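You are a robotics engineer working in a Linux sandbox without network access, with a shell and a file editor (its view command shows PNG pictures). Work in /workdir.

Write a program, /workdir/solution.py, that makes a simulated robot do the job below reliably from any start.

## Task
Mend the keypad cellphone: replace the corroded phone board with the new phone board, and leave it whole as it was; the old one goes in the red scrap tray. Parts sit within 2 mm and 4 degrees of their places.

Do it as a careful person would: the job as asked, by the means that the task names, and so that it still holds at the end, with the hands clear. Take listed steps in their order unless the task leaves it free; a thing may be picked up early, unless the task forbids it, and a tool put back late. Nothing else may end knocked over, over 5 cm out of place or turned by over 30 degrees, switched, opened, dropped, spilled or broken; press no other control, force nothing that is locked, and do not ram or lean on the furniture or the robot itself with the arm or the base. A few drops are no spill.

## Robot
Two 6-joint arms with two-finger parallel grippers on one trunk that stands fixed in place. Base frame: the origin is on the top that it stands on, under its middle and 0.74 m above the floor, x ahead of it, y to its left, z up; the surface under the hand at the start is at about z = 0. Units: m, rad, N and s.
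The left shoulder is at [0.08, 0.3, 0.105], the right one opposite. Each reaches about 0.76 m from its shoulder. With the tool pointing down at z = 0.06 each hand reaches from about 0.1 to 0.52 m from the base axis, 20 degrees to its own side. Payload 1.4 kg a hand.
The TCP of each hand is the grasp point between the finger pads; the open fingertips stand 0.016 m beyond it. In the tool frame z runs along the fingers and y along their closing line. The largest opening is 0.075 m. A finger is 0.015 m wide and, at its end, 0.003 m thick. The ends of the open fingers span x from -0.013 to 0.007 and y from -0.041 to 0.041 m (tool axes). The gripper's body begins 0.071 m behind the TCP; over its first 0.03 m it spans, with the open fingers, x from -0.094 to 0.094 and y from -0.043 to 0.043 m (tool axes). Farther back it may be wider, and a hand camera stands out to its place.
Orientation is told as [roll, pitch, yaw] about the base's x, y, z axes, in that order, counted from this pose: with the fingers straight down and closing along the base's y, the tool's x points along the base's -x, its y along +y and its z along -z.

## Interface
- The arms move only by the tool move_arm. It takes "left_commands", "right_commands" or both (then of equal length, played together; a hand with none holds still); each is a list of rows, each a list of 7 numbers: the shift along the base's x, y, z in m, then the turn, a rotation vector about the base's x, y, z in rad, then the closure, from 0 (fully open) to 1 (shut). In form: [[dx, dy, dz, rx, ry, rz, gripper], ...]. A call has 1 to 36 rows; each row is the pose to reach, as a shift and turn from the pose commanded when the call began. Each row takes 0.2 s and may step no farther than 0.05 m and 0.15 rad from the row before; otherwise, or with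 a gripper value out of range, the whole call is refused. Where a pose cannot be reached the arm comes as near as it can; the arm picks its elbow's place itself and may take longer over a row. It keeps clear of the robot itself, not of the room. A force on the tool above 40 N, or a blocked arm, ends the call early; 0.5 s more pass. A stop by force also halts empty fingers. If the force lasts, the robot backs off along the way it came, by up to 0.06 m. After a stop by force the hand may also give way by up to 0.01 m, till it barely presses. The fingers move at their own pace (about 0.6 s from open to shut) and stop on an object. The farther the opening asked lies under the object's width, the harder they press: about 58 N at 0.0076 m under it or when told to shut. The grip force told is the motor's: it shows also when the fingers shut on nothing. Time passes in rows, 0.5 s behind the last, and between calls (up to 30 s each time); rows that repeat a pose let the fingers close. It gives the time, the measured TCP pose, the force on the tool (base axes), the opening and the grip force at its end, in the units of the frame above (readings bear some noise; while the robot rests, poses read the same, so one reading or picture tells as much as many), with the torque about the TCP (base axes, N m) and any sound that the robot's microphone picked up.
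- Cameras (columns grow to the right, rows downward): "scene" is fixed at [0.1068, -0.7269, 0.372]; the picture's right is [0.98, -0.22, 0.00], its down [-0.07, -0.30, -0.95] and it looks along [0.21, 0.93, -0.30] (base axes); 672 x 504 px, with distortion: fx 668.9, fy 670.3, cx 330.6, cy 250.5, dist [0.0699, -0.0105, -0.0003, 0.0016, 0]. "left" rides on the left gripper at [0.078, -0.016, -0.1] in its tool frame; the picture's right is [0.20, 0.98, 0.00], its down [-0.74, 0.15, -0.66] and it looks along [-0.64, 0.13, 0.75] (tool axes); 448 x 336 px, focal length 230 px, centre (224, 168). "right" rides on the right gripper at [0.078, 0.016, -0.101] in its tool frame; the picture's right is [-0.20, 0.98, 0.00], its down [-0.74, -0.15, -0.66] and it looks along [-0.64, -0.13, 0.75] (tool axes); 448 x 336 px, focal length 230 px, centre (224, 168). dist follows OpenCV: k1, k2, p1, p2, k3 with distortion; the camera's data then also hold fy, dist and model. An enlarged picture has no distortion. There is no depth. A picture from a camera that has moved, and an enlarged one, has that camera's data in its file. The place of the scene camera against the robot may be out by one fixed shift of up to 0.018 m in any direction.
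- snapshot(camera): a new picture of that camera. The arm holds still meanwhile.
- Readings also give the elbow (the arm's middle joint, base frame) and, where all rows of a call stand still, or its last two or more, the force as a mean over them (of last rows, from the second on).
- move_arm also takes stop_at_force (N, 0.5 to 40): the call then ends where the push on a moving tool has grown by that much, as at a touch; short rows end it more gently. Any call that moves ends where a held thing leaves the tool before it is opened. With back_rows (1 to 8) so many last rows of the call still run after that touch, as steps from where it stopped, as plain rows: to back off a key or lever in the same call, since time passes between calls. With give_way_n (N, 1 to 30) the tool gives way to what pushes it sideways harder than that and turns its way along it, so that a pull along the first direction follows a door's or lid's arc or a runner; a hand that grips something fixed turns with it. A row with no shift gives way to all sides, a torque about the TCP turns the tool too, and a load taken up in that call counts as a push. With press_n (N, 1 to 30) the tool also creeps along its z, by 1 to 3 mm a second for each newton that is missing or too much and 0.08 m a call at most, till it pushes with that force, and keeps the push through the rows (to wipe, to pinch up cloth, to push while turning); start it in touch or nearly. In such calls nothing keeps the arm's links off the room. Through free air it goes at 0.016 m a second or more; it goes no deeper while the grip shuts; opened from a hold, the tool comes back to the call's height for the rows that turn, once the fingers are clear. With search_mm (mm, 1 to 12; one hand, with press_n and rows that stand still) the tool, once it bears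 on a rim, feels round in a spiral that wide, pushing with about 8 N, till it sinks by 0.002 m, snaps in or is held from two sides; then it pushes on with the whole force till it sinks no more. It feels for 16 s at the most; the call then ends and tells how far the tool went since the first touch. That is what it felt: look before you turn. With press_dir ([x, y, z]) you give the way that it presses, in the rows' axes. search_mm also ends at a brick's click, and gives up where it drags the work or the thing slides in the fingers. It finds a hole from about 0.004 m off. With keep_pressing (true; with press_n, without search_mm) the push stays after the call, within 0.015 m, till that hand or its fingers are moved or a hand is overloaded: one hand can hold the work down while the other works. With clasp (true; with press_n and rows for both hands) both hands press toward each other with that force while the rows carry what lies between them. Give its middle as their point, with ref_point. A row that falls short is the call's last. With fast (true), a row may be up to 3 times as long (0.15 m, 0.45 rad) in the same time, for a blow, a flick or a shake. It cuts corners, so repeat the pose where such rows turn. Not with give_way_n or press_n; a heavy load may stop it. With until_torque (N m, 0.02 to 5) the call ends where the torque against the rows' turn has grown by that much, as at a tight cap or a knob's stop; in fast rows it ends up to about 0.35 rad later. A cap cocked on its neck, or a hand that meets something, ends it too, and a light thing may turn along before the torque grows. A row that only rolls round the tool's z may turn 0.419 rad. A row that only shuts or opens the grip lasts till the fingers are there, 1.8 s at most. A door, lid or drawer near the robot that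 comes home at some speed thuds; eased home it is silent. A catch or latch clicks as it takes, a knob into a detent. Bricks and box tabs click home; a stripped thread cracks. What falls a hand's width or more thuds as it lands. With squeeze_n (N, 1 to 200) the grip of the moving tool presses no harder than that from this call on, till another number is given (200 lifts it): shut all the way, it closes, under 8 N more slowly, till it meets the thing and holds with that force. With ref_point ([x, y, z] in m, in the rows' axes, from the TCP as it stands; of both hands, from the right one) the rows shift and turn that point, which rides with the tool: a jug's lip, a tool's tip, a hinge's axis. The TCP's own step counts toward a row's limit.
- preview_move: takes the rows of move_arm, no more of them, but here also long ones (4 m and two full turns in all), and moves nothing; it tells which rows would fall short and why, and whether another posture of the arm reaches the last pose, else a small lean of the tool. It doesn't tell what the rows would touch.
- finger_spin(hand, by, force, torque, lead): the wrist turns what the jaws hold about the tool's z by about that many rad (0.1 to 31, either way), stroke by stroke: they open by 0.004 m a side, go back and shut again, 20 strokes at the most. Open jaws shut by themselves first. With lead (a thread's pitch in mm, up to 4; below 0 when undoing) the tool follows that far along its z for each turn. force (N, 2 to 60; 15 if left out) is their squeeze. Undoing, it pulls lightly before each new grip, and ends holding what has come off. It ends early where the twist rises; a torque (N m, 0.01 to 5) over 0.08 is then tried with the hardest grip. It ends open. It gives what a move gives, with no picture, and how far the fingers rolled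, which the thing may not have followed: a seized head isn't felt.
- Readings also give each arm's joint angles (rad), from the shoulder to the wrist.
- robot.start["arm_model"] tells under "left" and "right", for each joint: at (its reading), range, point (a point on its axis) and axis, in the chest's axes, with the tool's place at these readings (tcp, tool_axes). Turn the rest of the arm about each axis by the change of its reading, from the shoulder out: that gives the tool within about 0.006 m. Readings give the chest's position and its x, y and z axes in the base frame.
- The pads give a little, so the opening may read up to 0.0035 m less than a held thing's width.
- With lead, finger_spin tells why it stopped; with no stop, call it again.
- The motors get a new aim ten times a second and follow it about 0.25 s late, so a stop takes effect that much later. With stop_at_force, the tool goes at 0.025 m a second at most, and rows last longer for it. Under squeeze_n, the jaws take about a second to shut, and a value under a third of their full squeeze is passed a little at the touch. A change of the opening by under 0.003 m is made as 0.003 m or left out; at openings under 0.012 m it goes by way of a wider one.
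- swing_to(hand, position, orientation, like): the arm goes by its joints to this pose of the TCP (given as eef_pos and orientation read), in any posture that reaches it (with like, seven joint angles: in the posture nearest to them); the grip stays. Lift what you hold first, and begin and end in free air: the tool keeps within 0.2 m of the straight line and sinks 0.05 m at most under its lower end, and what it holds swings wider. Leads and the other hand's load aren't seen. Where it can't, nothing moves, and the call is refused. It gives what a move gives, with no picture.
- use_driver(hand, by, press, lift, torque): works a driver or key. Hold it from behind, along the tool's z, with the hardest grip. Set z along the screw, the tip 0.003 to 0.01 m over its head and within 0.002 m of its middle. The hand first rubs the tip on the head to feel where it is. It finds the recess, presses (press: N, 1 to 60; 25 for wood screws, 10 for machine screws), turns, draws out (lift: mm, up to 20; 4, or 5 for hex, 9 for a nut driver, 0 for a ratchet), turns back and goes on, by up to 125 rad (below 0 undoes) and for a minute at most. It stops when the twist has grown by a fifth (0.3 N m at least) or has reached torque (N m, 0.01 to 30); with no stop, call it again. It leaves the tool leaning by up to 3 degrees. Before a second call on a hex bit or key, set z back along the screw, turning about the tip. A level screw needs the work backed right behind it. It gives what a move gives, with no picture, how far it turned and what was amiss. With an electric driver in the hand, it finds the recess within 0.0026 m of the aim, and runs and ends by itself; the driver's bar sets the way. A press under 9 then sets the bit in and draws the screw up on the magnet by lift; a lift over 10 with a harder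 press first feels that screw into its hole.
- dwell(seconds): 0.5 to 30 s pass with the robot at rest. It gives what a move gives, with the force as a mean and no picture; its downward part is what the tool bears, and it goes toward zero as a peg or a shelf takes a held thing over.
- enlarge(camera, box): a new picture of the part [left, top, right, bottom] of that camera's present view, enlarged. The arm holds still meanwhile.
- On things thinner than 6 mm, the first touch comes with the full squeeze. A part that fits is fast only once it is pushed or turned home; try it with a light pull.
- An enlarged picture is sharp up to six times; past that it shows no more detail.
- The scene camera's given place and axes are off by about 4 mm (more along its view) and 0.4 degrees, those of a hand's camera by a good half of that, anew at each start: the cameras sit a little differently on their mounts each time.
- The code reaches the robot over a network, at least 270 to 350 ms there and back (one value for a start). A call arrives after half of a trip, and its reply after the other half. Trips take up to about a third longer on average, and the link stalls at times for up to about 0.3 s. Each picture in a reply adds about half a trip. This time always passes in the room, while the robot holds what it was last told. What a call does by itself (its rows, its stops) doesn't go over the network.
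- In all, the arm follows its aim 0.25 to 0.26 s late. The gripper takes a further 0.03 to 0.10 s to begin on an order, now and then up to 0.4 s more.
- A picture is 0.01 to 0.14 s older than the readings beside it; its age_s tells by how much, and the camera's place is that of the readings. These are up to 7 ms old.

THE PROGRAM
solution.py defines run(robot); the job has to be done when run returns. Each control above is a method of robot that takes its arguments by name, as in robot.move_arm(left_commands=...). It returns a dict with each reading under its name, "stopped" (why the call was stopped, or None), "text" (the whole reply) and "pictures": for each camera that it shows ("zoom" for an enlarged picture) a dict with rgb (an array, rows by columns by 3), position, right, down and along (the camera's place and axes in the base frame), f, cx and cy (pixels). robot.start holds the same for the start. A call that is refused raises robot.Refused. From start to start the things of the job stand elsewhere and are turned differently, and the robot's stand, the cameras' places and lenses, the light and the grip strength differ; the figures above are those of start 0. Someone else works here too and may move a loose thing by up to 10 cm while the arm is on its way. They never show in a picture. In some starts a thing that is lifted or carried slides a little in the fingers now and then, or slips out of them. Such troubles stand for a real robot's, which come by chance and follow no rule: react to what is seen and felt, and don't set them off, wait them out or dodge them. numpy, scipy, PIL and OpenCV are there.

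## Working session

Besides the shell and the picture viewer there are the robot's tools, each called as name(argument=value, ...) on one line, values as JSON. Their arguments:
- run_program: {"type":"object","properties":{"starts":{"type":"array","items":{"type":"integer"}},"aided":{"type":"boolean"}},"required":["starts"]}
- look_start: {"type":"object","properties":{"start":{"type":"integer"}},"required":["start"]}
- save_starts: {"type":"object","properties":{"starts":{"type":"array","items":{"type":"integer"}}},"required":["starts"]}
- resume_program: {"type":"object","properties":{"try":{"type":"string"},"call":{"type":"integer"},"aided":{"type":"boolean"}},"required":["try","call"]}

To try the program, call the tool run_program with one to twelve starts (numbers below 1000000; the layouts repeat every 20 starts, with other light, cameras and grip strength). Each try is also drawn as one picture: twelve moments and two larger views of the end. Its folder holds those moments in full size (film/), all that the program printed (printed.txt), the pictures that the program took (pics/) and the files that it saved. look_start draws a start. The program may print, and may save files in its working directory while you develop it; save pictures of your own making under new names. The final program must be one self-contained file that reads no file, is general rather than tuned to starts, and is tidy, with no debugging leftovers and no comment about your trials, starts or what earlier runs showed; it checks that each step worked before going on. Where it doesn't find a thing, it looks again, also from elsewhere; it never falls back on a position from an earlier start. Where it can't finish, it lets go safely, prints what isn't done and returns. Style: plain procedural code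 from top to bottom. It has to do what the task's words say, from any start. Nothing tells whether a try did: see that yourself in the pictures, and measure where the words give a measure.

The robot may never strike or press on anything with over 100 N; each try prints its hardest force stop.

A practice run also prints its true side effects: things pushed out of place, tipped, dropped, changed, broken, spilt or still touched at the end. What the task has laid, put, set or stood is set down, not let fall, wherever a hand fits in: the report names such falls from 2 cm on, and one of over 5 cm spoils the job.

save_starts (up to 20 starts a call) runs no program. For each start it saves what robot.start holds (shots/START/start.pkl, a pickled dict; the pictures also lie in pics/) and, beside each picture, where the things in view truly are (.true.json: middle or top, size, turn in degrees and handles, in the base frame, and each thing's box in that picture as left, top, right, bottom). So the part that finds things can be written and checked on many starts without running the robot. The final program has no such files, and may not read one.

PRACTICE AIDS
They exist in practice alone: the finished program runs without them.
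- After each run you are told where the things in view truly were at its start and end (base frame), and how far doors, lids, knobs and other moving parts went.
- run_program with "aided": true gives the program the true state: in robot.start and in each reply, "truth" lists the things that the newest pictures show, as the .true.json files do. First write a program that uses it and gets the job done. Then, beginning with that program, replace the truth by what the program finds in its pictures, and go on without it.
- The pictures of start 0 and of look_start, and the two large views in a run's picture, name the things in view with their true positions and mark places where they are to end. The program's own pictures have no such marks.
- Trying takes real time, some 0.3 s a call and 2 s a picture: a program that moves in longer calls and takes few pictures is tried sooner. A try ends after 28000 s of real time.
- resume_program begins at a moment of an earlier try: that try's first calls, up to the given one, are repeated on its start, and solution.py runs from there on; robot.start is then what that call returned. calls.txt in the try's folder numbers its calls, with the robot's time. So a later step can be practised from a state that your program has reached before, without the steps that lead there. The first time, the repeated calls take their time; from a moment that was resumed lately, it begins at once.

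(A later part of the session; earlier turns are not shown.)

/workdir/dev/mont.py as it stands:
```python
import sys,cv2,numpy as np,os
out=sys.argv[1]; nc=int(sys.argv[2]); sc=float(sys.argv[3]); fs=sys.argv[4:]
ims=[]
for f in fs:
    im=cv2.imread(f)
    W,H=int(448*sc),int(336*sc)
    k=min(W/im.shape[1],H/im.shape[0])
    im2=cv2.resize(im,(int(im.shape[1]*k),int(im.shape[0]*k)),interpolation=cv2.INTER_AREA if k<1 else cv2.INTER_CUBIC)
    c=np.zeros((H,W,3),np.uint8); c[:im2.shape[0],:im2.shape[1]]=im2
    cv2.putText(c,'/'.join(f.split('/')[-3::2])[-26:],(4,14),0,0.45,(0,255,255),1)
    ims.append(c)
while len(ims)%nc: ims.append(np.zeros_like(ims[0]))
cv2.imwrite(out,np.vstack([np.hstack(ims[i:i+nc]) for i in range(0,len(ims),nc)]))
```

```bash
cd /workdir; cat src/d_motion* src/e_finding*
```

```text
# ---------------------------------------------------------------- the arms

JOINTS = [0, 1, 3, 4, 5, 6]
FRICTION = np.array([0.006, 0.022, 0.016, 0.018, 0.017, 0.014])    # how far each joint trails its command
KICK = np.array([0.015, 0.034, 0.027, 0.033, 0.029, 0.019])        # the one-row pulse that just breaks it loose
JOINT_SETS = np.array(list(itertools.product((False, True), repeat=6)))[1:]


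def make_arm(robot, name):
    model, chest = robot.start['arm_model'][name], np.array(robot.start['chest position'])
    axes = np.array(model['axis'])[JOINTS]
    arm = dict(robot=robot, name=name, zero=np.array(model['at'])[JOINTS], limits=np.array(model['range'])[JOINTS],
               points=np.array(model['point'])[JOINTS] + chest, axes=axes / np.linalg.norm(axes, axis=1)[:, None],
               tool=frame(Rotation.from_matrix(np.array(model['tool_axes']).T).as_matrix(), model['tcp'] + chest),
               skew=np.zeros(4), levelled=False, kicks=np.array([KICK, KICK]), closure=0.0, part=None)
    take_reading(arm, robot.start)
    arm['command'], arm['aim'] = arm['read'], arm['joints']
    picture = prepared(robot.start['pictures'][name])
    camera = Rotation.from_matrix(np.column_stack([picture[k] for k in ('right', 'down', 'along')]))
    tool = inverse(frame(camera.as_matrix(), picture['position'])) @ arm['read']
    fingers = match(picture, draw_fingers(arm['opening'])[0], tool, [0.004] * 3 + [0.002] * 3)
    arm['mount'] = inverse(fingers['pose'] if fingers['share'] > 0.4 else tool)
    return arm


def forward(arm, joints):
    """The tool's pose and the arm's Jacobian."""
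    pose, axes, points = np.eye(4), [], []
    for axis, point, angle in zip(arm['axes'], arm['points'], joints - arm['zero']):
        axes.append(pose[:3, :3] @ axis)
        points.append(apply(pose, point))
        rotation = turn(axis * angle)
        pose = pose @ frame(rotation, point - rotation @ point)
    pose = pose @ arm['tool']
    return pose, np.vstack([np.cross(axes, pose[:3, 3] - points).T, np.transpose(axes)])


def bearing(arm, pose):
    x, y, _ = pose[:3, 3] - arm['points'][0]
    return np.arctan2(y, x)


def solve(arm, goal, joints=None):
    """The joint angles that come nearest to the goal (a pose as the arm reads it); position goes first."""
    low, high = arm['limits'][:, 0] + 0.035, arm['limits'][:, 1] - 0.035
    if joints is None:
        joints = np.array([bearing(arm, goal) * arm['axes'][0, 2], 0.4, 1.7, 1.04, 1.57, 0])
        pose, jacobian = forward(arm, joints)
        joints[5] = np.clip(gap(goal, pose)[3:] @ jacobian[3:, 5], low[5], high[5])
    weights = np.array([1, 1, 1, 0.03, 0.03, 0.03])
    for _ in range(40):
        pose, jacobian = forward(arm, joints)
        free = np.ones(6, bool)
        for _ in range(3):
            moving = jacobian * weights[:, None] * free
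            step = np.linalg.solve(moving.T @ moving + 1e-7 * np.eye(6), moving.T @ (gap(goal, pose) * weights))
            free &= ~(((joints >= high) & (step > 0)) | ((joints <= low) & (step < 0)))
        joints = np.clip(joints + step / max(1, np.abs(step).max() / 0.3), low, high)
        if np.abs(step).max() < 1e-5:
            break
    return joints


def skew_turn(arm, pose):
    return turn(turn([0, 0, bearing(arm, pose)]) @ arm['skew'][:3])


def tool_pose(arm, read=None):
    """Where the tool truly is: its reading, corrected by the tilt and height error last seen (the skew)."""
    read = arm['read'] if read is None else read
    return frame(skew_turn(arm, read) @ read[:3, :3], read[:3, 3] + [0, 0, arm['skew'][3]])


def as_read(arm, pose):
    return frame(skew_turn(arm, pose).T @ pose[:3, :3], pose[:3, 3] - [0, 0, arm['skew'][3]])


def reachable(arm, goal, spare=0.01):
    """Whether the tool can stand at the goal, clear of the trunk, with room to spare above it and in its roll."""
    goal = as_read(arm, raised(goal, spare))
    if np.hypot(*goal[:2, 3]) < 0.17 or not 0.09 < np.hypot(*(goal[:3, 3] - arm['points'][0])[:2]) < 0.55:
        return False
    joints = solve(arm, goal)
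    miss = gap(goal, forward(arm, joints)[0])
    return (np.linalg.norm(miss[:3]) < 0.001 and np.linalg.norm(miss[3:]) < 0.1 - spare
            and abs(joints[5]) < arm['limits'][5, 1] - 0.04 - 3 * spare)


def take_reading(arm, reply):
    name = arm['name']
    joints = np.array(reply[name + '_joint angles'])[JOINTS]
    pose, jacobian = forward(arm, joints)
    arm['joints'] = joints + np.linalg.pinv(jacobian[:3]) @ (reply[name + '_eef_pos'] - pose[:3, 3])
    arm['read'] = forward(arm, arm['joints'])[0]
    arm['opening'], arm['force'] = reply[name + '_grip_width'], np.array(reply[name + '_wrist_force'])
    arm['snapped'] = any(sound in reply['text'].partition('heard:')[2] for sound in ('snap', 'click'))


def restart(arm):
    """Give the arm a known command again, just above where it stands."""
    pose = raised(arm['read'], 0.004)
    angles = Rotation.from_matrix(pose[:3, :3] @ DOWN).as_euler('xyz').round(4)
    position, like = pose[:3, 3].round(4), np.insert(arm['joints'], 2, 0)
    try:
        take_reading(arm, arm['robot'].swing_to(hand=arm['name'], position=position.tolist(),
                                                orientation=angles.tolist(), like=like.tolist()))
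        arm['command'] = frame(Rotation.from_euler('xyz', angles).as_matrix() @ DOWN, position)
    except arm['robot'].Refused:
        arm['command'] = arm['read']
    arm['aim'] = solve(arm, arm['command'], arm['joints'])


def play(arm, postures, **options):
    """Command one joint posture per row, with rows in between where a step would be too long."""
    path = [arm['aim']]
    for posture in np.clip(postures, arm['limits'][:, 0] + 0.005, arm['limits'][:, 1] - 0.005):
        step = gap(forward(arm, posture)[0], forward(arm, path[-1])[0])
        count = int(max(np.linalg.norm(step[:3]) / 0.044, np.linalg.norm(step[3:]) / 0.13)) + 1
        path += list(np.linspace(path[-1], posture, count + 1)[1:])
    for first in range(1, len(path), 16):
        piece, command = path[first:first + 16], arm['command']
        rows = np.array([[*gap(forward(arm, posture)[0], command), arm['closure']] for posture in piece]).round(4)
        reply = arm['robot'].move_arm(**{arm['name'] + '_commands': rows.tolist()}, **options)
        take_reading(arm, reply)
        arm['command'] = frame(turn(rows[-1, 3:6]) @ command[:3, :3], command[:3, 3] + rows[-1, :3])
        arm['aim'] = piece[-1]
        if reply['stopped']:
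            restart(arm)
            raise Setback(f"the {arm['name']} arm was stopped ({reply['stopped']})")
        if arm['part'] and arm['opening'] < arm['part']['width'] - 0.01:
            raise Setback(f"the {arm['part']['name']} slipped out of the fingers")


def travel(arm, *goals, step=0.03):
    """Move along straight lines that bend round the shoulder, each joint led by its friction."""
    joints, postures = arm['joints'], []
    for goal in goals:
        start, end = joints, solve(arm, as_read(arm, goal))
        a, b = forward(arm, start)[0][:3, 3], forward(arm, end)[0][:3, 3]
        least = min(0.2, *(np.linalg.norm((point - arm['points'][0])[:2]) for point in (a, b)))
        count = int(max(np.linalg.norm(b - a) / step, np.abs(end - start).max() / (4 * step))) + 1
        for k in range(1, count + 1):
            rough, point = start + (end - start) * k / count, a + (b - a) * k / count
            out = (point - arm['points'][0]) * [1, 1, 0]
            point = point + out * max(0, least / np.linalg.norm(out) - 1)
            posture = solve(arm, frame(forward(arm, rough)[0][:3, :3], point), rough)
            lead = FRICTION * np.clip((posture - joints) * count / 0.006, -1, 1)
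            postures += [joints + 0.8 * lead] * (k == 1) + [posture + lead]
            joints = posture
    play(arm, postures + [joints + lead, joints + 0.3 * lead])


def settle(arm, goal, tolerance=0.0005, tries=10, about=np.zeros(3), learn=True):
    """Work off the last millimetres, at a point given in tool axes, by pulses on a few joints at a time."""
    goal = as_read(arm, goal)
    rotation = forward(arm, solve(arm, goal))[0][:3, :3]
    goal = frame(rotation, apply(goal, about) - rotation @ about)
    weights = np.array([1, 1, 0.6, 0.025, 0.025, 0.05])
    for _ in range(tries):
        joints, lever = arm['joints'], arm['read'][:3, :3] @ about
        both = np.c_[forward(arm, joints)[1], gap(goal, arm['read'])]
        both[:3] += np.cross(both[3:].T, lever).T
        jacobian, error = both[:, :6] * weights[:, None], both[:, 6] * weights
        if np.linalg.norm(error * [1, 1, 1, 0.5, 0.5, 1]) < tolerance:
            return
        steps = np.array([np.linalg.pinv(jacobian * chosen) @ error * chosen for chosen in JOINT_SETS])
        left_over = ((error - steps @ jacobian.T) ** 2).sum(1)
        scatter = (JOINT_SETS * (0.0008 + 0.2 * np.abs(steps)) ** 2) @ (jacobian ** 2).sum(0)
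        step = steps[np.argmin(left_over + scatter)]
        step *= min(1, 0.02 / np.abs(step).max())
        way, entry = np.sign(step), ((step > 0).astype(int), np.arange(6))
        play(arm, [joints + way * arm['kicks'][entry] + 1.7 * step] + [joints + step / 2] * 2)
        if learn:
            gone = (arm['joints'] - joints) * way
            change = np.clip(0.8 * (0.85 * np.abs(step) - gone), -0.005, 0.005) + 0.0015 * (gone < 0.0007)
            arm['kicks'][entry] += np.abs(way) * change
            arm['kicks'] = np.clip(arm['kicks'], 0.3 * KICK, KICK + 0.025)


def lift(arm, z):
    """Rise straight up till the tool is at least that high."""
    if tool_pose(arm)[2, 3] < z - 0.005:
        travel(arm, at_height(tool_pose(arm), z), step=0.012)


def closure_for(opening):
    return float(np.clip(1 - opening / 0.075, 0, 1))


def take_picture(arm, points=None, margin=12):
    """A picture of the arm's camera, enlarged round the points if there are any."""
    if points is None:
        picture = arm['robot'].snapshot(camera=arm['name'])['pictures'][arm['name']]
    else:
        whole = arm['robot'].start['pictures'][arm['name']]
        size = np.array(whole['rgb'].shape[1::-1], float)
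        pixels = np.clip(project(whole, apply(inverse(tool_pose(arm) @ arm['mount']), points)), 0, size)
        low, high = np.maximum(pixels.min(0) - margin, 0), np.minimum(pixels.max(0) + margin, size)
        span = size * max(0.25, *((high - low) / size))
        corner = np.clip((low + high - span) / 2, 0, size - span)
        picture = arm['robot'].enlarge(camera=arm['name'], box=[*corner.tolist(), *(corner + span).tolist()])
        picture = picture['pictures']['zoom']
    picture = prepared(picture)
    for piece in draw_fingers(arm['opening'])[1]:
        picture = screened(picture, apply(inverse(arm['mount']), piece))
    return dict(picture, arm=arm, read=arm['read'])


def camera_of(picture):
    return tool_pose(picture['arm'], picture['read']) @ picture['arm']['mount']


# ---------------------------------------------------------------- finding things

CLEAR = 0.09                                              # height of the empty tool between places
ROUGH = [0.008, 0.008, 0.012, 0.06, 0.06, 0.08]           # spreads of shift and turn round an expected pose
FINE = [0.003, 0.003, 0.003, 0.02, 0.02, 0.02]
LEVEL = [0.002, 0.002, 0.0015, 0.006, 0.006, 0.006]


def side_pose(arm, angle, roll, radius=0.28, z=0.145):
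    """A high pose on a circle round the shoulder; the angles (degrees) count outwards on the arm's own side."""
    side = np.sign(arm['points'][0, 1])
    angle, roll = side * np.radians([angle, roll])
    x, y, _ = arm['points'][0] + radius * turn([0, 0, angle])[:, 0]
    return flat(x, y, z, angle + roll) @ frame(DOWN)


def call_up(job, arm):
    """Make the arm ready to move off, with the other one out of its way."""
    for other in job['arms']:
        rest = side_pose(other, 65, -30, 0.25, 0.13)
        if other is not arm and np.linalg.norm(gap(rest, tool_pose(other))[:3]) > 0.03:
            lift(other, CLEAR)
            travel(other, rest, step=0.04)
    if arm and not arm['part']:
        lift(arm, CLEAR)


def model_of(job, thing):
    """The thing's drawing. Parts that lie loose in the phone only hide edges of it; its cover belongs to it."""
    if thing is not job['phone']:
        return thing['model']
    inside = [part for part in job['parts'] if part['seated']]
    edges = [moved(part['model'], part['seat'])['edges'] for part in inside if part is job['cover']]
    solids = [solid for part in inside for solid in moved(part['model'], part['seat'])['solids']]
    return drawing([thing['model']['edges'], *edges], thing['model']['solids'] + solids)


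def pose_of(job, thing):
    return job['phone']['pose'] @ thing['seat'] if thing['seated'] else thing['pose']


def corners(thing, pose):
    x, y, z = thing['size']
    return apply(pose, list(itertools.product((-x, x), (-y, y), (0, z))))


def over(thing, pose):
    """Whether the pose lies within the thing's outline."""
    return thing['pose'] is not None and (np.abs(offset(pose, thing['pose'])[:2]) < thing['size'][:2]).all()


def ground_under(job, thing, pose):
    """The height at which a thing would rest at this place."""
    if 'seat' not in thing:
        return 0.0
    return thing['seat'][2, 3] if over(job['phone'], pose) else 0.004 if over(job['tray'], pose) else 0.0


def measure(picture, model, pose, spread):
    return match(picture, model, inverse(camera_of(picture)) @ pose, spread)


def is_corroded(picture, seen):
    """Whether the battery bay of the board at this pose (in camera axes) is stained."""
    points = apply(seen, np.array(list(itertools.product(range(-4, 34, 2), range(-11, 12, 2), [6.2]))) * MM)
    stained = sample(colours(picture)['tinted'].astype(np.float32), project(picture, points)[None])[0]
    return stained[in_view(picture, points)].sum() > 0.15 * in_view(picture, points).sum()


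def convincing(picture, thing, fit):
    pose = camera_of(picture) @ fit['pose']
    return (fit['share'] > 0.68 and fit['score'] > 40 and pose[2, 2] > 0.85 and -0.03 < pose[2, 3] < 0.05
            and ('corroded' not in thing or thing['corroded'] == is_corroded(picture, fit['pose'])))


def spot(job, picture, thing, expected=None):
    """The best fit of the thing near the expected pose or anywhere else in the picture, or None."""
    camera, guesses = camera_of(picture), [] if expected is None else [expected]
    for peak in colour_peaks(picture, camera, thing):
        peak[:3, 3] += (camera[:3, 3] - peak[:3, 3]) * ground_under(job, thing, peak) / camera[2, 3]
        guesses += [peak, peak @ thing['turned']]
    fits = [measure(picture, model_of(job, thing), guess, ROUGH) for guess in guesses]
    return max((fit for fit in fits if convincing(picture, thing, fit)), key=lambda fit: fit['score'], default=None)


def scan(job, arm, view, things):
    """Take a picture from the view and note for each thing the best sight of it so far."""
    call_up(job, arm)
    arm['closure'] = 0.0
    travel(arm, view, step=0.04)
    picture = take_picture(arm)
    job['views'].append(picture)
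    for thing in things:
        fit = spot(job, picture, thing, thing['last'])
        if fit and (thing['pose'] is None or fit['score'] > thing['score']):
            thing.update(pose=camera_of(picture) @ fit['pose'], score=fit['score'])


def find(job, thing):
    """Look for a thing whose place is not known, first round where it was last."""
    arms = [job['hand']] if thing is job['phone'] and job['hand'] else job['arms']
    views = [(arm, side_pose(arm, angle, roll, radius)) for arm in arms for angle in range(-60, 76, 22)
             for roll, radius in ((-90, 0.28), (90, 0.28), (0, 0.3))]
    near = (0.3, 0) if thing['last'] is None else thing['last'][:2, 3]
    for arm, view in sorted(views, key=lambda view: np.linalg.norm(apply(view[1], [-0.01, 0, 0])[:2] - near)):
        if thing['pose'] is None:
            scan(job, arm, view, [thing])
    if thing['pose'] is None:
        raise Setback(f"the {thing['name']} is nowhere to be seen")


def lost(thing, why):
    thing['last'], thing['pose'] = thing['pose'], None
    return Setback(f"the {thing['name']} {why}")


def level(picture, seen, z):
    """Learn the arm's skew from a thing that lies flat at height z."""
    arm, read = picture['arm'], picture['read']
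    axis = np.cross((read @ arm['mount'] @ seen)[:3, 2], [0, 0, 1])
    arm['skew'] = np.r_[turn([0, 0, -bearing(arm, read)]) @ axis, 0]
    arm['skew'][3] = z - (camera_of(picture) @ seen)[2, 3]
    arm['levelled'] = True


def look(job, arm, thing, closely):
    """Measure a thing with the empty hand's camera; a part that sits in the phone is measured with the phone."""
    phone = job['phone']
    thing = phone if thing['seated'] else thing
    model = model_of(job, thing)
    picture = take_picture(arm, apply(thing['pose'], model['edges'][:, :3]) if closely else None)
    fit = measure(picture, model, thing['pose'], FINE) if closely else spot(job, picture, thing, thing['pose'])
    if not fit or not convincing(picture, thing, fit):
        raise lost(thing, 'is not where it was')
    pose = camera_of(picture) @ fit['pose']
    z = ground_under(job, thing, pose)
    lies_flat = pose[2, 2] > np.cos(0.07) and abs(pose[2, 3] - z) < 0.012 or not arm['levelled']
    if thing is phone or lies_flat and not over(phone, pose):
        level(picture, fit['pose'], z)
    thing['pose'] = camera_of(picture) @ fit['pose']
    if thing is phone:
        arm['phone_skew'] = arm['skew'].copy()


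def look_in_hand(arm, points=np.zeros((0, 3))):
    """Measure how the held part sits in the fingers. Returns the picture, with the part masked out."""
    part = arm['part']
    picture = take_picture(arm, np.vstack([corners(part, tool_pose(arm) @ arm['grip']), points]))
    expected = inverse(arm['mount']) @ arm['first_grip']
    fit = refine(picture, part['model'], expected, expected, [0.002, 0.0002, 0.0004, 0.004, 0.006, 0.004])
    slid = match(picture, part['model'], expected, [0.008, 0.0004, 0.005, 0.008, 0.12, 0.008])
    if slid['score'] > fit['score'] + 25 and slid['share'] > 0.55:
        fit, arm['first_grip'] = slid, arm['mount'] @ slid['pose']
    if fit['share'] > 0.55:
        arm['grip'] = arm['mount'] @ fit['pose']
    return screened(picture, corners(part, fit['pose']))


def locate_seat(job, picture, part, spread):
    """The part's seat, measured on what it rests in: the board for the battery, else the phone."""
    phone, board = job['phone'], job['new']
    model = moved(board['model'], board['seat']) if part is job['battery'] else model_of(job, phone)
    fit = measure(picture, model, flattened(phone['pose'], phone['pose'][2, 3]), spread)
    if fit['share'] < 0.55:
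        raise Setback(f"the seat of the {part['name']} is not seen well")
    phone['pose'] = camera_of(picture) @ fit['pose']
    return phone['pose'] @ part['seat']


def phone_outline(job):
    return apply(job['phone']['pose'], job['phone']['model']['edges'][:, :3])


def seating_error(job, arm, part):
    """The offset from its seat of a part that was let go there."""
    picture = take_picture(arm, phone_outline(job))
    fit = measure(picture, part['model'], part['pose'], [0.003, 0.003, 0.002, 0.04, 0.04, 0.04])
    if not convincing(picture, part, fit):
        raise Setback(f"the {part['name']} is not seen in the phone")
    part['pose'] = camera_of(picture) @ fit['pose']
    return offset(part['pose'], locate_seat(job, screened(picture, corners(part, fit['pose'])), part, LEVEL))
```

```bash
cd /workdir; cat src/f_handling*; cat dev/tail.py dev/build.sh dev/show.py
```

```text
# ---------------------------------------------------------------- handling the parts

CARRY = 0.047                                             # height of a carried part's underside
CELL, WEST = 0.005, 0.7                                   # the map of the table: cell size and how far it runs in y


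def free_room(job):
    """For each cell of the table ahead, by x and y, the distance to whatever is not bare table."""
    x, y = np.meshgrid(np.arange(0, 0.65, CELL), np.arange(-WEST, WEST, CELL), indexing='ij')
    ground, free, seen = np.stack([x, y, 0 * x], -1), np.zeros(x.shape, bool), np.zeros(x.shape, bool)
    for picture in job['views']:
        camera = camera_of(picture)
        points = apply(inverse(camera), ground)
        shown = in_view(picture, points) & (np.linalg.norm(points, axis=2) < 1.7 * camera[2, 3])
        free |= shown & (sample(colours(picture)['bare'].astype(np.float32), project(picture, points)) > 0.5)
        seen |= shown
    unseen = cv2.morphologyEx((~seen).astype(np.uint8), cv2.MORPH_OPEN, np.ones((7, 7)))
    free = cv2.morphologyEx((free | ~seen & (unseen == 0)).astype(np.uint8), cv2.MORPH_CLOSE, np.ones((2, 2)))
    for thing in [job['phone'], job['tray'], *job['parts']]:
        if thing['pose'] is not None:
            cells = (corners(thing, thing['pose'])[:, 1::-1] + [WEST, 0]) / CELL
            cv2.fillConvexPoly(free, cv2.convexHull(cells.round().astype(np.int32)), 0)
    return cv2.distanceTransform(np.pad(free, 1), cv2.DIST_L2, 5)[1:-1, 1:-1] * CELL


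def free_spot(job, arm, takers):
    """A roomy place where the held part can be laid and taken up again by one of the takers (arm and hold).

    Places near the phone are liked best, on the taker's side and not behind the phone.
    """
    length, width, _ = arm['part']['size']
    grid = np.meshgrid(np.arange(0.12, 0.5, 0.02), np.arange(-0.5, 0.55, 0.02), np.radians(np.arange(-180, 180, 30)))
    x, y, yaw = (values.reshape(-1, 1) for values in grid)
    along = np.linspace(width - length, length - width, 5)
    cells = np.stack([y + WEST + along * np.sin(yaw), x + along * np.cos(yaw)], -1) / CELL
    room = sample(free_room(job), cells).min(1, keepdims=True) - width
    phone, side = job['phone']['pose'], np.sign(takers[0][0]['points'][0, 1])
    cost = np.hypot(x - phone[0, 3], y - phone[1, 3]) - 0.7 * side * y + 10 * np.maximum(x - phone[0, 3], 0)
    cost -= 8 * np.minimum(room, 0.055) + 0.02 * np.cos(yaw - yaw_of(phone))
    for k in np.argsort(cost[:, 0]):
        place = flat(x[k, 0], y[k, 0], 0, yaw[k, 0])
        if room[k, 0] > 0.025 and any(reachable(taker, place @ hold, 0.05) for taker, hold in takers):
            if reachable(arm, place @ inverse(arm['grip']), 0.05):
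                return place
    raise Setback(f"there is no free place for the {arm['part']['name']}")


def tray_spot(job, arm, hold):
    """A place on the tray's floor where the arm can lay the board that it has in this hold, or None."""
    floor = flattened(job['tray']['pose'], 0.004)
    yaws = (0, np.pi) if (floor @ hold)[:3, 0] @ tool_pose(arm)[:3, 0] > 0 else (np.pi, 0)
    for x, y, yaw in itertools.product((0, -0.012, 0.012), (0, -0.008, 0.008), yaws):
        place = floor @ flat(x, y, 0, yaw)
        if reachable(arm, place @ hold, 0.03):
            return place
    return None


def hover(job, arm, part, hold):
    """Bring the empty hand to where its camera has the whole part in view, and look at it."""
    call_up(job, arm)
    arm['closure'] = closure_for(part['width'] + 0.014)
    pose = pose_of(job, part)
    if over(job['phone'], pose):
        arm['skew'] = arm.get('phone_skew', arm['skew']).copy()
    travel(arm, flattened(pose, 0) @ at_height(hold, CLEAR) @ flat(0.02, 0))
    look(job, arm, part, closely=False)


def close_on(job, arm, part, hold):
    """Shut the fingers on the part that lies between them."""
    arm['closure'] = 1.0
    play(arm, [arm['aim']] * 7, squeeze_n=part['squeeze'])
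    if abs(arm['opening'] - part['width'] + 0.001) > 0.003:
        raise Setback(f"the {part['name']} is not gripped well")
    x, _, z, _, pitch, _ = offset(pose_of(job, part), tool_pose(arm) @ inverse(hold))
    grip = inverse(hold) @ twist([x, 0, z, 0, pitch, 0])
    arm.update(part=part, hold=hold, grip=grip, first_grip=grip)
    part.update(seated=False, pose=None)


def let_go(job, arm):
    """Open the fingers and note where the part should now lie."""
    part, arm['part'] = arm['part'], None
    pose = tool_pose(arm) @ arm['grip']
    part['pose'] = flattened(pose, ground_under(job, part, pose))
    arm['closure'] = closure_for(part['width'] + 0.014)
    play(arm, [arm['joints']] * 5)


def pick(job, arm, part, hold):
    """Grip the part, pull it loose and raise it to carrying height."""
    before = pose_of(job, part)
    hover(job, arm, part, hold)
    change = offset(pose_of(job, part), before)
    if np.linalg.norm(change[:2]) > 0.04 or abs(change[5]) > 0.4:
        raise Setback(f"the {part['name']} lies elsewhere")
    for height, step, tolerance in ((0.02, 0.012, 0.0012), (0.0, 0.005, 0.0007)):
        travel(arm, pose_of(job, part) @ raised(hold, height + 0.001), step=step)
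        settle(arm, pose_of(job, part) @ raised(hold, height), tolerance, 6)
        look(job, arm, part, closely=True)
    settle(arm, pose_of(job, part) @ hold, 0.0007, 6)
    close_on(job, arm, part, hold)
    start, joints = tool_pose(arm), arm['joints']
    for height in np.arange(0.006, 0.11, 0.007):
        posture = solve(arm, as_read(arm, raised(start, height)))
        play(arm, [posture + FRICTION * np.clip((posture - joints) / 0.003, -1, 1)])
        if tool_pose(arm)[2, 3] > start[2, 3] + 0.016:
            break
    else:
        raise Setback(f"the {part['name']} does not come loose")
    lift(arm, CARRY + hold[2, 3])


def lay(job, arm, place):
    """Carry the held part to a place, set it down and check that it lies there."""
    part = arm['part']
    lift(arm, CARRY + arm['hold'][2, 3])
    travel(arm, at_height(place, CARRY) @ inverse(arm['grip']))
    look_in_hand(arm)
    travel(arm, raised(place, 0.012) @ inverse(arm['grip']), step=0.008)
    settle(arm, raised(place, 0.012) @ inverse(arm['grip']), 0.0015, 3)
    travel(arm, raised(place, -0.007) @ inverse(arm['grip']), step=0.004)
    let_go(job, arm)
    hover(job, arm, part, arm['hold'])


def sits_well(arm):
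    x, _, z, _, pitch, _ = offset(arm['hold'] @ arm['grip'], np.eye(4))
    return abs(x) < 0.012 and -0.005 < z < 0.0025 and abs(pitch) < 0.09


def take(job, part, takers):
    """Get the part into one of the takers, laying it down and gripping it anew where need be."""
    for _ in range(3):
        arm = next((arm for arm in job['arms'] if arm['part'] is part), None)
        if part['seated']:
            arm = job['hand']
            pick(job, arm, part, part['holds'][0])
        elif arm is None:
            find(job, part)
            others = [(arm, hold) for arm in job['arms'] for hold in part['holds']]
            able = [(arm, hold) for arm, hold in takers + others if reachable(arm, part['pose'] @ hold)]
            if not able:
                raise lost(part, 'lies out of reach')
            arm, hold = able[0]
            pick(job, arm, part, hold)
        if sits_well(arm) and any(arm is taker and arm['hold'] is hold for taker, hold in takers):
            return arm
        lay(job, arm, free_spot(job, arm, takers))
    raise Setback(f"the {part['name']} cannot be gripped the right way")


def put_down(job):
    """Leave whatever is in a hand on the table."""
    for arm in job['arms']:
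        if arm['part']:
            lay(job, arm, free_spot(job, arm, [(arm, arm['hold'])]))


def lies_aside(job, part):
    return part['pose'] is not None and not over(job['phone'], part['pose']) and part['pose'][2, 3] < 0.008


def lay_aside(job, part):
    """Take a part off the phone and lay it on the table, ready to be taken up again."""
    takers = [(job['hand'], part['holds'][0])]
    arm = take(job, part, takers)
    lay(job, arm, free_spot(job, arm, takers))
    if not lies_aside(job, part):
        raise Setback(f"the {part['name']} does not lie on the table")


def scrap(job, part):
    """Take a part off the phone and set it into the tray, by way of the table if only the other arm gets there."""
    tray = job['tray']
    if tray['pose'] is None:
        put_down(job)
        find(job, tray)
    arms = sorted(job['arms'], key=lambda arm: arm is not job['hand'])
    takers = [(arm, hold) for arm in arms for hold in part['holds'] if tray_spot(job, arm, hold) is not None]
    if not takers:
        raise lost(tray, 'stands out of reach')
    arm = take(job, part, takers)
    place = tray_spot(job, arm, arm['hold'])
    if place is not None:
        travel(arm, at_height(place, CARRY) @ inverse(arm['grip']))
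        picture = look_in_hand(arm, apply(tray['pose'], np.c_[box(0.15, 0.12), np.zeros(4)]))
        fit = spot(job, picture, tray, flattened(tray['pose'], 0))
        if not fit:
            raise lost(tray, 'is not where it was')
        tray['pose'] = camera_of(picture) @ fit['pose']
        place = tray_spot(job, arm, arm['hold'])
    if place is None:
        raise Setback('the scrap tray stands elsewhere')
    lay(job, arm, place)
    look(job, arm, tray, closely=False)
    inside = apply(inverse(flattened(tray['pose'], 0)), corners(part, part['pose']))
    if (np.abs(inside).max(0) > tray['size'] + 0.003).any():
        raise Setback(f"the {part['name']} does not lie in the tray")


def lower_in(job, arm, part):
    """Line the held part up over its seat by sight, and lower it."""
    seat = job['phone']['pose'] @ part['seat']
    lift(arm, CARRY + arm['hold'][2, 3])
    travel(arm, at_height(seat, CARRY) @ inverse(arm['grip']))
    seat = locate_seat(job, look_in_hand(arm, phone_outline(job)), part, [0.008, 0.008, 0.004, 0.008, 0.008, 0.03])
    travel(arm, raised(seat, part['rim'] + 0.008) @ inverse(arm['grip']), step=0.008)
    for height in (0.008, 0.003, 0.0015, 0.0015, 0.0015, 0.0015):
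        goal = raised(seat, part['rim'] + height) @ inverse(arm['grip'])
        settle(arm, goal, 0.001 if height > 0.004 else 0.0004, about=arm['grip'][:3, 3])
        seat = locate_seat(job, look_in_hand(arm, phone_outline(job)), part, LEVEL)
        if not sits_well(arm):
            raise Setback(f"the {part['name']} has slid in the fingers")
        x, y, _, _, _, yaw = offset(tool_pose(arm) @ arm['grip'], seat)
        if height < 0.002 and max(abs(x), abs(y) + abs(yaw) * part['size'][0]) < 0.0007:
            break
    held = frame((tool_pose(arm) @ arm['grip'])[:3, :3], seat[:3, 3])
    for share in (0.6, 0.0):
        goal = raised(held, share * part['rim']) @ inverse(arm['grip'])
        settle(arm, goal, 0.0005, 4, arm['grip'][:3, 3], learn=False)


def nudge(job, arm, part, error):
    """Grip a part that is caught on the rim of its seat and shift it to where it drops in."""
    x, _, z, _, pitch, _ = error
    length, hold = part['size'][0], part['holds'][0]
    caught = abs(pitch) * 2 * length > 0.5 * part['rim']
    beyond = np.sign(pitch) * max(0.0004, 0.002 + x * np.sign(pitch)) * caught
    settle(arm, flattened(part['pose'], part['pose'][2, 3]) @ hold, 0.0007, 5)
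    close_on(job, arm, part, hold)
    goal = job['phone']['pose'] @ part['seat'] @ twist([beyond, 0, z, 0, pitch, 0]) @ inverse(arm['grip'])
    settle(arm, goal, 0.0004, 6, arm['grip'][:3, 3], learn=False)


def fit_in(job, part):
    """Put a part into the phone and check that it sits there."""
    arm = take(job, part, [(job['hand'], part['holds'][0])])
    arm['skew'] = arm['phone_skew'].copy()
    lower_in(job, arm, part)
    length, width, _ = part['size']
    for nudges in range(4):
        let_go(job, arm)
        error = x, y, z, roll, pitch, yaw = seating_error(job, arm, part)
        aside = max(abs(x), abs(y) + abs(yaw) * length)
        if aside < 0.002 and z + abs(roll) * width + abs(pitch) * length < part['proud']:
            part.update(seated=True, pose=None)
            return
        if nudges == 3 or aside > 0.006:
            raise Setback(f"the {part['name']} does not sit right")
        nudge(job, arm, part, error)


def snap_shut(job, cover):
    """Press on the cover with the shut fingertips till it snaps home."""
    arm = job['hand']
    hover(job, arm, cover, cover['holds'][0])
    for x in (0.005, -0.03, 0.04):
        touch = pose_of(job, cover) @ flat(x, 0, 0.03) @ frame(DOWN)
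        arm['closure'] = 1.0
        travel(arm, raised(touch, 0.012), step=0.012)
        settle(arm, raised(touch, 0.008), 0.001, 4)
        for depth in np.arange(0.004, 0.1, 0.007):
            play(arm, [solve(arm, as_read(arm, raised(touch, -depth)))] * 2)
            snapped = arm['snapped']
            if snapped or arm['force'][2] > 33:
                break
        travel(arm, raised(touch, 0.015), step=0.012)
        if snapped:
            return
    raise Setback('the cover does not snap home')


def recover(job):
    """After a setback: note a dropped part, open empty fingers, get both hands up and find the phone again."""
    for arm in job['arms']:
        if arm['part'] and arm['opening'] < arm['part']['width'] - 0.01:
            let_go(job, arm)
        elif not arm['part'] and arm['closure'] == 1.0 and arm['opening'] > 0.01:
            arm['closure'] = closure_for(arm['opening'] + 0.012)
            play(arm, [arm['joints']] * 5)
        lift(arm, CARRY + arm['hold'][2, 3] if arm['part'] else CLEAR)
    if job['hand']:
        find(job, job['phone'])


# ---------------------------------------------------------------- the job

def survey(job, phone):
    """Find the phone, the new board and the tray, and choose the hand that works on the phone."""
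    board = job['new']
    wanted = [phone, board, job['tray']]
    for arm in job['arms']:
        for angle in (-58, -37, -16, 5, 26, 47):
            if angle < 10 or board['pose'] is None or arm['points'][0, 1] * board['pose'][1, 3] > 0:
                scan(job, arm, side_pose(arm, angle, -90), wanted)
    for thing in wanted:
        find(job, thing)
    grip = flattened(phone['pose'], 0) @ board['seat'] @ board['holds'][0]
    able = [arm for arm in job['arms'] if reachable(arm, grip)]
    if not able:
        raise lost(phone, 'lies out of reach')
    job['hand'] = min(able, key=lambda arm: np.linalg.norm(grip[:3, 3] - arm['points'][0]))


def withdraw(job, _):
    recover(job)
    put_down(job)
    call_up(job, None)


def attempt(job, step, thing):
    """Run a step till it works; returns whether it did."""
    for count in range(8):
        try:
            if count:
                recover(job)
            step(job, thing)
            return True
        except (Setback, job['robot'].Refused) as why:
            print(f'Setback: {why}.')
    return False


def run(robot):
    job = make_things()
    job.update(robot=robot, arms=[make_arm(robot, name) for name in ('left', 'right')], views=[], hand=None,
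               parts=[job[name] for name in ('old', 'new', 'battery', 'cover')])
    for arm in job['arms']:
        restart(arm)
    steps = [('find the things', survey, 'phone'),
             ('take the cover off', lay_aside, 'cover'),
             ('take the battery out', lay_aside, 'battery'),
             ('put the corroded board in the scrap tray', scrap, 'old'),
             ('put the new board in', fit_in, 'new'),
             ('put the battery in', fit_in, 'battery'),
             ('put the cover on', fit_in, 'cover'),
             ('press the cover home', snap_shut, 'cover')]
    while steps and attempt(job, steps[0][1], job[steps[0][2]]):
        print('Done:', steps.pop(0)[0])
    attempt(job, withdraw, None)
    if steps:
        print('Not done:', '; '.join(step[0] for step in steps))


# ================================================================ DEV TAIL
import pickle, sys, time, traceback
np.set_printoptions(precision=1, suppress=True, linewidth=220)
_LOG = []; _S = dict(calls=0, t=0, pic=0, last=None, quiet=0)
def _mm(v): return np.round(np.asarray(v) * 1000, 1)
_print = print
def _p(*a):
    with open('dev.txt', 'a') as f: _print(f"[{_S['calls']} {_S['t']:.0f}s]", *a, file=f)
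def print(*a):
    _p('>>>', *a)
    if not a[0].startswith('Done'): _print(_S['calls'], *[str(x)[:110] for x in a])
class _Robot:
    def __init__(s, r): s.r = r; s.start = r.start; s.Refused = r.Refused
    def __getattr__(s, n):
        def call(**kw):
            _S['calls'] += 1; r = getattr(s.r, n)(**kw); _S['t'] = r.get('t', _S['t'])
            extra = [l for l in r['text'].split('\n') if l and not l.startswith(('t:', 'left_', 'right_', 'chest', 'left joints', 'right joints', 'stops so far', 'stopped'))]
            if n == 'move_arm' and (extra or r['stopped']): _p('!!', r['stopped'], extra)
            if r.get('truth') and n in ('snapshot', 'enlarge'):
                t = r['truth']; t = t['things'] if isinstance(t, dict) else t
                for x in t:
                    if 'centre' in x:
                        key = (x['centre'], x['yaw'], x['tilt']); old = _S.get(x['name'])
                        if old != key: _LOG.append(('truth', _S['calls'], x))
                        _S[x['name']] = key
            return r
        return call
def _draw(p, m, T, im=None):
    k = 2
    if im is None:
        im = cv2.resize(p['rgb'][:, :, ::-1], None, fx=k, fy=k, interpolation=cv2.INTER_CUBIC); im = np.clip(255 * (im / 255.) ** (1 / 1.4), 0, 255).astype(np.uint8)
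    e = visible_edges(p, m, T)
    if len(e) > 1:
        u, n = edge_pixels(p, e, T); pos, st = edge_candidates(p, u, n, e[:, 6], 2); good = ((np.abs(pos) < 1) & (st > .05)).any(1)
        for q, g in zip((u + .5) * k - .5, good): cv2.circle(im, tuple((q * 16).astype(int)), 14, (0, 255, 0) if g else (0, 0, 255), -1, cv2.LINE_AA, 4)
    return im
def _wrap(name, after):
    f = globals()[name]
    def g(*a, **k):
        r = f(*a, **k); after(r, *a, **k); return r
    globals()[name] = g
def _picture(r, arm, *a, **k):
    r['n'] = _S['calls']; _S['im'] = None
    _LOG.append(('pic', r['n'], arm['name'], dict(f=r['f'], cx=r['cx'], cy=r['cy'], read=r['read'], mount=arm['mount'], opening=arm['opening'], skew=arm['skew'].copy(), grip=arm.get('grip'), part=arm['part'] and arm['part']['name'], png=cv2.imencode('.png', r['rgb'])[1])))
_wrap('take_picture', _picture)
def _match(r, p, m, T, spread, say=True):
    if 'n' not in p or _S['quiet']: return
    _LOG.append(('fit', p['n'], len(m['edges']), T, list(spread), r))
    _S['im'] = _draw(p, m, r['pose'], _S['im']); cv2.imwrite(f"fit_{p['n']:03d}.jpg", _S['im'])
    if say: _p(f"    fit{len(m['edges'])} share {r['share']:.2f} n {r['count']} score {r['score']:.0f} d", _mm(offset(r['pose'], T)))
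_wrap('match', _match)
_spot = spot
def spot(job, p, thing, e=None):
    _S['quiet'] = 1; r = _spot(job, p, thing, e); _S['quiet'] = 0
    if r: _match(r, p, model_of(job, thing), r['pose'], ROUGH, False)
    elif e is not None: _p('    no spot', thing['name']); cv2.imwrite(f"fit_{p['n']:03d}.jpg", p['rgb'][:, :, ::-1])
    if r: W = camera_of(p) @ r['pose']; _p(f"    spot {thing['name']} share {r['share']:.2f} score {r['score']:.0f} at", _mm(W[:3, 3]), round(np.degrees(yaw_of(W))), 'tilt', round(np.arccos(min(1, W[2, 2])), 3))
    return r
_wrap('look', lambda r, job, arm, thing, closely: _p('  look', arm['name'], thing['name'], _mm(pose_of(job, thing)[:3, 3]), round(np.degrees(yaw_of(pose_of(job, thing))), 1), 'skew', _mm(arm['skew'][[0, 1, 3]])))
_wrap('look_in_hand', lambda r, arm, *a: _p('  in hand', _mm(offset(arm['hold'] @ arm['grip'], np.eye(4))), 'w', arm['opening']))
_wrap('locate_seat', lambda r, job, p, part, s: p['arm']['part'] and _p('  error', _mm(offset(tool_pose(p['arm']) @ p['arm']['grip'], r)), 'F', p['arm']['force']))
_wrap('nudge', lambda r, job, arm, part, e: _p('NUDGED'))
_cor = is_corroded
def is_corroded(picture, seen):
    points = apply(seen, np.array(list(itertools.product(range(-4, 34, 2), range(-11, 12, 2), [6.2]))) * MM); v = in_view(picture, points)
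    _LOG.append(('stain', picture.get('n'), sample(colours(picture)['tinted'].astype(np.float32), project(picture, points)[None])[0][v].sum() / max(1, v.sum()), v.sum())); return _cor(picture, seen)
_wrap('pick', lambda r, job, arm, part, hold: _p('PICKED', arm['name'], part['name'], 'flipped' if hold is not part['holds'][0] else '', _mm(offset(hold @ arm['grip'], np.eye(4))), arm['opening']))
_wrap('free_spot', lambda r, job, arm, t: _p('  free spot', _mm(r[:2, 3]), round(np.degrees(yaw_of(r)))))
_wrap('seating_error', lambda r, job, arm, part: _p('SEATING', part['name'], _mm(r)))
_let_go = let_go
def let_go(job, arm):
    P = tool_pose(arm) @ arm['grip']
    _p('  let go', arm['part']['name'], _mm(offset(P, job['phone']['pose'] @ arm['part']['seat'])) if over(job['phone'], P) else _mm(P[:3, 3]), 'F', arm['force']); _let_go(job, arm)
_settle = settle
def settle(arm, goal, tolerance=0.0005, tries=10, about=np.zeros(3), learn=True):
    e = lambda: _mm(apply(tool_pose(arm), about) - apply(goal, about))
    _S['trace'] = [e()]; _S['e'] = e
    try: _settle(arm, goal, tolerance, tries, about, learn)
    finally: _S['e'] = None
    _p('      settle', ' '.join('%.1f' % np.linalg.norm(v) for v in _S['trace']), _S['trace'][-1], _mm(gap(goal, tool_pose(arm))[3:]))
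_play = play
def play(arm, postures, **k):
    a = arm['joints']; _play(arm, postures, **k)
    if _S.get('e'): _S['trace'].append(_S['e']()); _LOG.append(('kick', _S['calls'], arm['name'], a, postures[0], postures[-1], arm['joints'], arm['kicks'].copy()))
    if np.linalg.norm(arm['force']) > 13: _p('    force', arm['force'], 'at', _mm(tool_pose(arm)[:3, 3]), 'lead', _mm(gap(arm['command'], arm['read'])))
_run = run
def run(robot):
    t = time.time()
    try: _run(_Robot(robot))
    finally: pickle.dump(_LOG, open('log.pkl', 'wb')); _p('cpu', round(time.process_time()), 'real', round(time.time() - t))
cd /workdir/src; cat a_geometry.py b_things.py c_vision.py d_motion.py e_finding.py f_handling.py > ../solution.py
if [ "$1" != final ]; then cat ../dev/tail.py >> ../solution.py; fi
python -m py_compile ../solution.py && wc -l ../solution.py
"""dev log merged with the truth: show.py run [from to] [-q]"""
import sys,pickle,re
run=sys.argv[1]; a=[x for x in sys.argv[2:] if x!='-q']; lo,hi=(int(a[0]),int(a[1])) if a else (0,10**6); quiet='-q' in sys.argv
L=pickle.load(open(f'/workdir/runs/{run}/log.pkl','rb')); out=[]
for e in L:
    if e[0]=='truth' and e[2]['name']!='leaflet':
        x=e[2]; out.append((e[1],0,f"[{e[1]}]      TRUE {x['name']} {[round(1000*v) for v in x['centre']]} {x['yaw']} tilt {x['tilt']}"))
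for l in open(f'/workdir/runs/{run}/dev.txt'):
    out.append((int(re.match(r'\[(\d+)',l)[1]),1,l.rstrip()[:190]))
for n,_,l in sorted(out,key=lambda o:o[:2]):
    if lo<=n<=hi and not(quiet and not re.search('>>>|SEATING|NUDGED|heard|let go|cpu',l)): print(l)
```

```bash
cd /workdir; python dev/show.py 019_start22 20 75; ls runs/019_start22 runs/019_start22/film | head -60
```

```text
[23 49s]     spot phone share 0.81 score 141 at [380.5  -1.1  12.1] -90 tilt 0.085
[25 53s]     spot phone share 0.80 score 75 at [382.7 -18.5  16.9] 90 tilt 0.065
[25 53s]     spot scrap tray share 0.96 score 181 at [ 398.8 -208.5    2.4] 81 tilt 0.074
[27 57s]     spot scrap tray share 0.98 score 195 at [ 399.8 -219.     2.8] -100 tilt 0.097
[27 57s] >>> Done: find the things
[32 72s]     spot phone share 0.96 score 212 at [370.  -15.7   0.1] -88 tilt 0.07
[32 72s]   look left cover [375.6 -13.   21. ] -87.7 skew [ 64.9 -25.2   0.2]
[39 85s]       settle 2.6 1.7 1.5 3.5 3.1 2.7 2.6 [ 1.3 -1.4  1.7] [14.3  5.7  0.1]
[40 85s]     fit1281 share 0.92 n 277 score 168 d [ 0.5 -0.3  1.5 -6.5 -4.4  2.6]
[40 85s]   look left cover [375.7 -13.3  21. ] -87.6 skew [ 72.6 -26.6  -1.3]
[42 90s]       settle 1.5 0.5 [-0.1 -0.  -0.5] [1.  3.4 2.2]
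[43 90s]     fit1281 share 0.94 n 284 score 175 d [ 0.  -0.3 -0.2 -4.2 -0.5 -0.4]
[43 90s]   look left cover [375.6 -13.3  21. ] -87.6 skew [ 75.9 -29.2  -1.1]
[43 90s]       settle 0.3 [ 0.1 -0.  -0.3] [0.3 7.6 1.8]
[45 94s]     force [-9.   8.7 -6.4] at [374.8   2.6  40.6] lead [-0.3 -0.1  6.8  3.3  3.6 -0.5]
[46 95s]     force [-12.4  11.   -8.8] at [374.7   2.5  40.7] lead [-0.8  0.6  7.5  2.8  8.6 -0.7]
[47 96s] !! None ['heard: pop']
[48 97s] PICKED left cover  [-0.1  0.   0.3  0.   1.2  0. ] 0.0533
[48 97s]   free spot [260.  40.] -90
[50]      TRUE white battery [317, -30, 4] -86.0 tilt 180
[50]      TRUE blue back cover [263, 37, 52] -92.0 tilt 0
[50]      TRUE corroded phone board [357, -18, 41] -90.0 tilt 84
[50 100s]     fit408 share 1.00 n 199 score 132 d [ 0.1 -0.1  0.2  0.2 -9.9  2.8]
[50 100s]   in hand [ 0.  -0.1  0.4  0.3 -7.9  2.7] w 0.0533
[52 104s]       settle 2.3 0.8 [-0.1  0.8 -0.2] [1.9 0.2 0.9]
[53 107s]   let go cover [259.2  41.3   0.4] F [ 1.9 -3.6  7.2]
[57]      TRUE blue back cover [261, 37, 7] -92.0 tilt 0
[57 113s]     spot cover share 1.00 score 143 at [261.3  42.8   1.1] -90 tilt 0.01
[57 113s]   look left cover [260.6  42.2   0. ] -89.8 skew [ 65.6 -28.8  -2.4]
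[57 113s] >>> Done: take the cover off
[59 118s]     spot phone share 0.83 score 181 at [377.  -13.1  -0.8] -88 tilt 0.011
[59 118s]   look left battery [376.6 -26.7  24.1] -87.8 skew [ 71.6 -18.6  -0.3]
[65 128s]       settle 4.9 2.3 5.4 2.1 2.0 0.8 [ 0.5 -0.2  0.6] [33.2 17.4  0.7]
[66 128s]     fit873 share 0.83 n 259 score 133 d [ -0.9  -1.1   1.7 -17.5   1.3   2.3]
[66 128s]   look left battery [376.5 -25.8  24.1] -87.7 skew [ 83.6 -31.3  -1.9]
[73 140s]       settle 3.9 4.2 3.6 2.3 3.1 6.7 5.1 [-1.3 -0.3 -4.9] [-7.9  6.   2.3]
[74 140s]     fit873 share 0.70 n 212 score 101 d [ 0.3 -1.8  0.6  1.6  4.4  0.3]
[74 140s]   look left battery [374.7 -26.4  24.1] -87.7 skew [ 79.5 -33.5  -2.5]
runs/019_start22:
calls.txt
dev.txt
film
film.png
fit_008.jpg
fit_010.jpg
fit_012.jpg
fit_023.jpg
fit_025.jpg
fit_027.jpg
fit_032.jpg
fit_040.jpg
fit_043.jpg
fit_050.jpg
fit_057.jpg
fit_059.jpg
fit_066.jpg
fit_074.jpg
fit_085.jpg
fit_089.jpg
fit_091.jpg
fit_093.jpg
fit_095.jpg
fit_097.jpg
fit_099.jpg
fit_101.jpg
fit_103.jpg
fit_105.jpg
fit_107.jpg
fit_109.jpg
fit_111.jpg
fit_113.jpg
log.pkl
pics
printed.txt
solution.py

runs/019_start22/film:
00_0s.png
01_21s.png
02_36s.png
03_57s.png
04_76s.png
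05_88s.png
06_107s.png
07_121s.png
08_144s.png
09_173s.png
10_193s.png
11_231s.png
```

```bash
cd /workdir; python dev/show.py 019_start30 28 100; sed -n 60,80p runs/019_start30/calls.txt | cut -c1-260
```

```text
[32 78s]     spot phone share 0.95 score 151 at [375.  -36.4   7.3] -93 tilt 0.075
[32 78s]   look left cover [369.3 -33.8  21. ] -92.7 skew [-20.5  71.6  -5.7]
[39 91s]       settle 5.9 3.5 2.9 5.1 7.0 8.1 2.5 [-0.5  0.8 -2.3] [ -6.9 -14.3  -1.7]
[40 91s]     fit1281 share 0.93 n 279 score 152 d [ 4.1  1.3  3.3 14.7 -5.8  1. ]
[40 91s]   look left cover [369.6 -37.6  21. ] -92.7 skew [-26.3  86.2  -8.9]
[46 102s]       settle 7.3 4.5 4.3 1.8 1.1 0.4 [-0.3 -0.   0.3] [  4.5 -19.4  -1.4]
[47 102s]     fit1281 share 0.93 n 277 score 163 d [-1.1 -0.5 -0.1 -1.8  4.2  3.9]
[47 102s]   look left cover [369.2 -36.6  21. ] -92.4 skew [-28.1  82.   -8.8]
[53 112s]       settle 1.1 2.2 1.2 3.5 4.2 5.5 12.5 [ 4.1 -5.1 10.7] [17.7  0.  -1.1]
[54 114s] >>> Setback: the cover is not gripped well.
[57 119s]     spot phone share 0.94 score 161 at [371.7 -35.5   0.2] -92 tilt 0.006
[57 119s]   look left cover [371.2 -35.4  21. ] -92.4 skew [-30.7  87.2  -9. ]
[59 124s]       settle 2.0 0.8 [-0.1 -0.3  0.7] [-4.3  2.2  2.2]
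[60 124s]     fit1281 share 0.92 n 277 score 160 d [ 2.6 -2.   0.5 -0.4 -0.2 -3.6]
[60 124s]   look left cover [369.1 -37.9  21. ] -92.6 skew [-30.3  87.1  -9.5]
[67 137s]       settle 6.6 2.5 1.8 1.7 1.1 1.1 5.1 [-2.4  2.6 -3.7] [  7.9 -22.3  -2.6]
[68 137s]     fit1281 share 0.93 n 266 score 162 d [-1.   0.9 -0.6 -3.4 -1.2  3.8]
[68 137s]   look left cover [370.2 -36.9  21. ] -92.4 skew [-27.2  85.4  -8.9]
[70 141s]       settle 4.9 1.6 0.2 [-0.1  0.  -0.2] [8.7 0.5 2.7]
[72 144s] !! None ['heard: pop']
[74 146s] PICKED left cover  [-0.1  0.   0.1  0.   8.7  0. ] 0.0532
[74 146s]   free spot [360. 200.] -90
[76]      TRUE blue back cover [356, 205, 54] -87.0 tilt 5
[76 150s]     fit408 share 0.99 n 195 score 120 d [  0.8  -0.1   1.5   4.2 -78.    2.9]
[76 150s]   in hand [  0.7  -0.1   1.6   4.2 -69.2   2.9] w 0.0532
[78 154s]       settle 2.1 1.2 [ 0.6  0.5 -0.9] [ 5.7 -1.4 -0.8]
[79 157s]   let go cover [359.3 200.5  -3.3] F [2.2 0.6 5.2]
[83]      TRUE white battery [377, 16, 35] 89.0 tilt 180
[83]      TRUE blue back cover [359, 210, 7] -87.0 tilt 0
[83]      TRUE corroded phone board [375, -20, 25] -90.0 tilt 0
[83 163s]     spot cover share 1.00 score 142 at [359.4 204.1  -2.1] -90 tilt 0.009
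[83 163s]   look left cover [358.9 203.5   0. ] -89.6 skew [-35.2  89.5  -7. ]
[83 163s] >>> Done: take the cover off
[85 168s]     spot phone share 0.76 score 138 at [369.4 -36.2   2. ] -92 tilt 0.012
[85 168s]   look left battery [368.  -49.6  24.1] -92.4 skew [-29.6  97.1 -11. ]
[92 181s]       settle 3.2 5.6 11.9 4.7 4.5 7.5 0.6 [-0.4 -0.5  0.1] [27.6  2.5 -1.7]
[93 181s]     fit873 share 0.79 n 266 score 146 d [ 2.7  1.  -0.3 -4.4  3.7 -0.4]
[93 181s]   look left battery [369.1 -52.6  24.1] -92.4 skew [-29.1  91.4 -10.7]
[100 193s]       settle 1.6 3.1 3.2 0.8 1.2 3.7 2.9 [-1.1  1.3 -2.4] [  5.2 -16.1  -1. ]
60 124.7 s enlarge
61 127.5 s move_arm
62 129.5 s move_arm
63 130.9 s move_arm
64 132.4 s move_arm
65 133.9 s move_arm
66 135.4 s move_arm
67 136.8 s move_arm
68 137.3 s enlarge
69 139.1 s move_arm
70 140.6 s move_arm
71 143.1 s move_arm
72 144.2 s move_arm
73 145.2 s move_arm
74 146.3 s move_arm
75 149.6 s move_arm
76 149.9 s enlarge
77 152.7 s move_arm
78 154.2 s move_arm
79 156.7 s move_arm
80 158.6 s move_arm
```

```bash
cd /workdir; python dev/mont.py /tmp/m.png 3 0.75 runs/019_start22/film/05_88s.png runs/019_start22/film/06_107s.png runs/019_start22/film/07_121s.png runs/019_start22/fit_043.jpg runs/019_start22/fit_050.jpg runs/019_start22/fit_059.jpg; cat runs/019_start22/printed.txt; cat runs/019_start30/printed.txt; ls runs/019_start30/film
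```

```text
81 Setback: the battery is not gripped well.
85 Setback: the phone is not where it was.
91 Setback: the phone is not where it was.
95 Setback: the phone is not where it was.
99 Setback: the phone is not where it was.
103 Setback: the phone is not where it was.
107 Setback: the phone is not where it was.
111 Setback: the phone is not where it was.
114 Not done: take the battery out; put the corroded board in the scrap tray; put the new board in; put the battery in; put 
54 Setback: the cover is not gripped well.
104 Setback: the battery is not gripped well.
124 Setback: the battery is not gripped well.
146 Setback: the battery is not gripped well.
168 Setback: the battery is not gripped well.
188 Setback: the battery is not gripped well.
211 Setback: the battery is not gripped well.
237 Setback: the battery is not gripped well.
258 Setback: the battery is not gripped well.
262 Not done: take the battery out; put the corroded board in the scrap tray; put the new board in; put the battery in; put 
00_0s.png
01_30s.png
02_62s.png
03_82s.png
04_107s.png
05_137s.png
06_171s.png
07_213s.png
08_265s.png
09_314s.png
10_390s.png
11_477s.png
```

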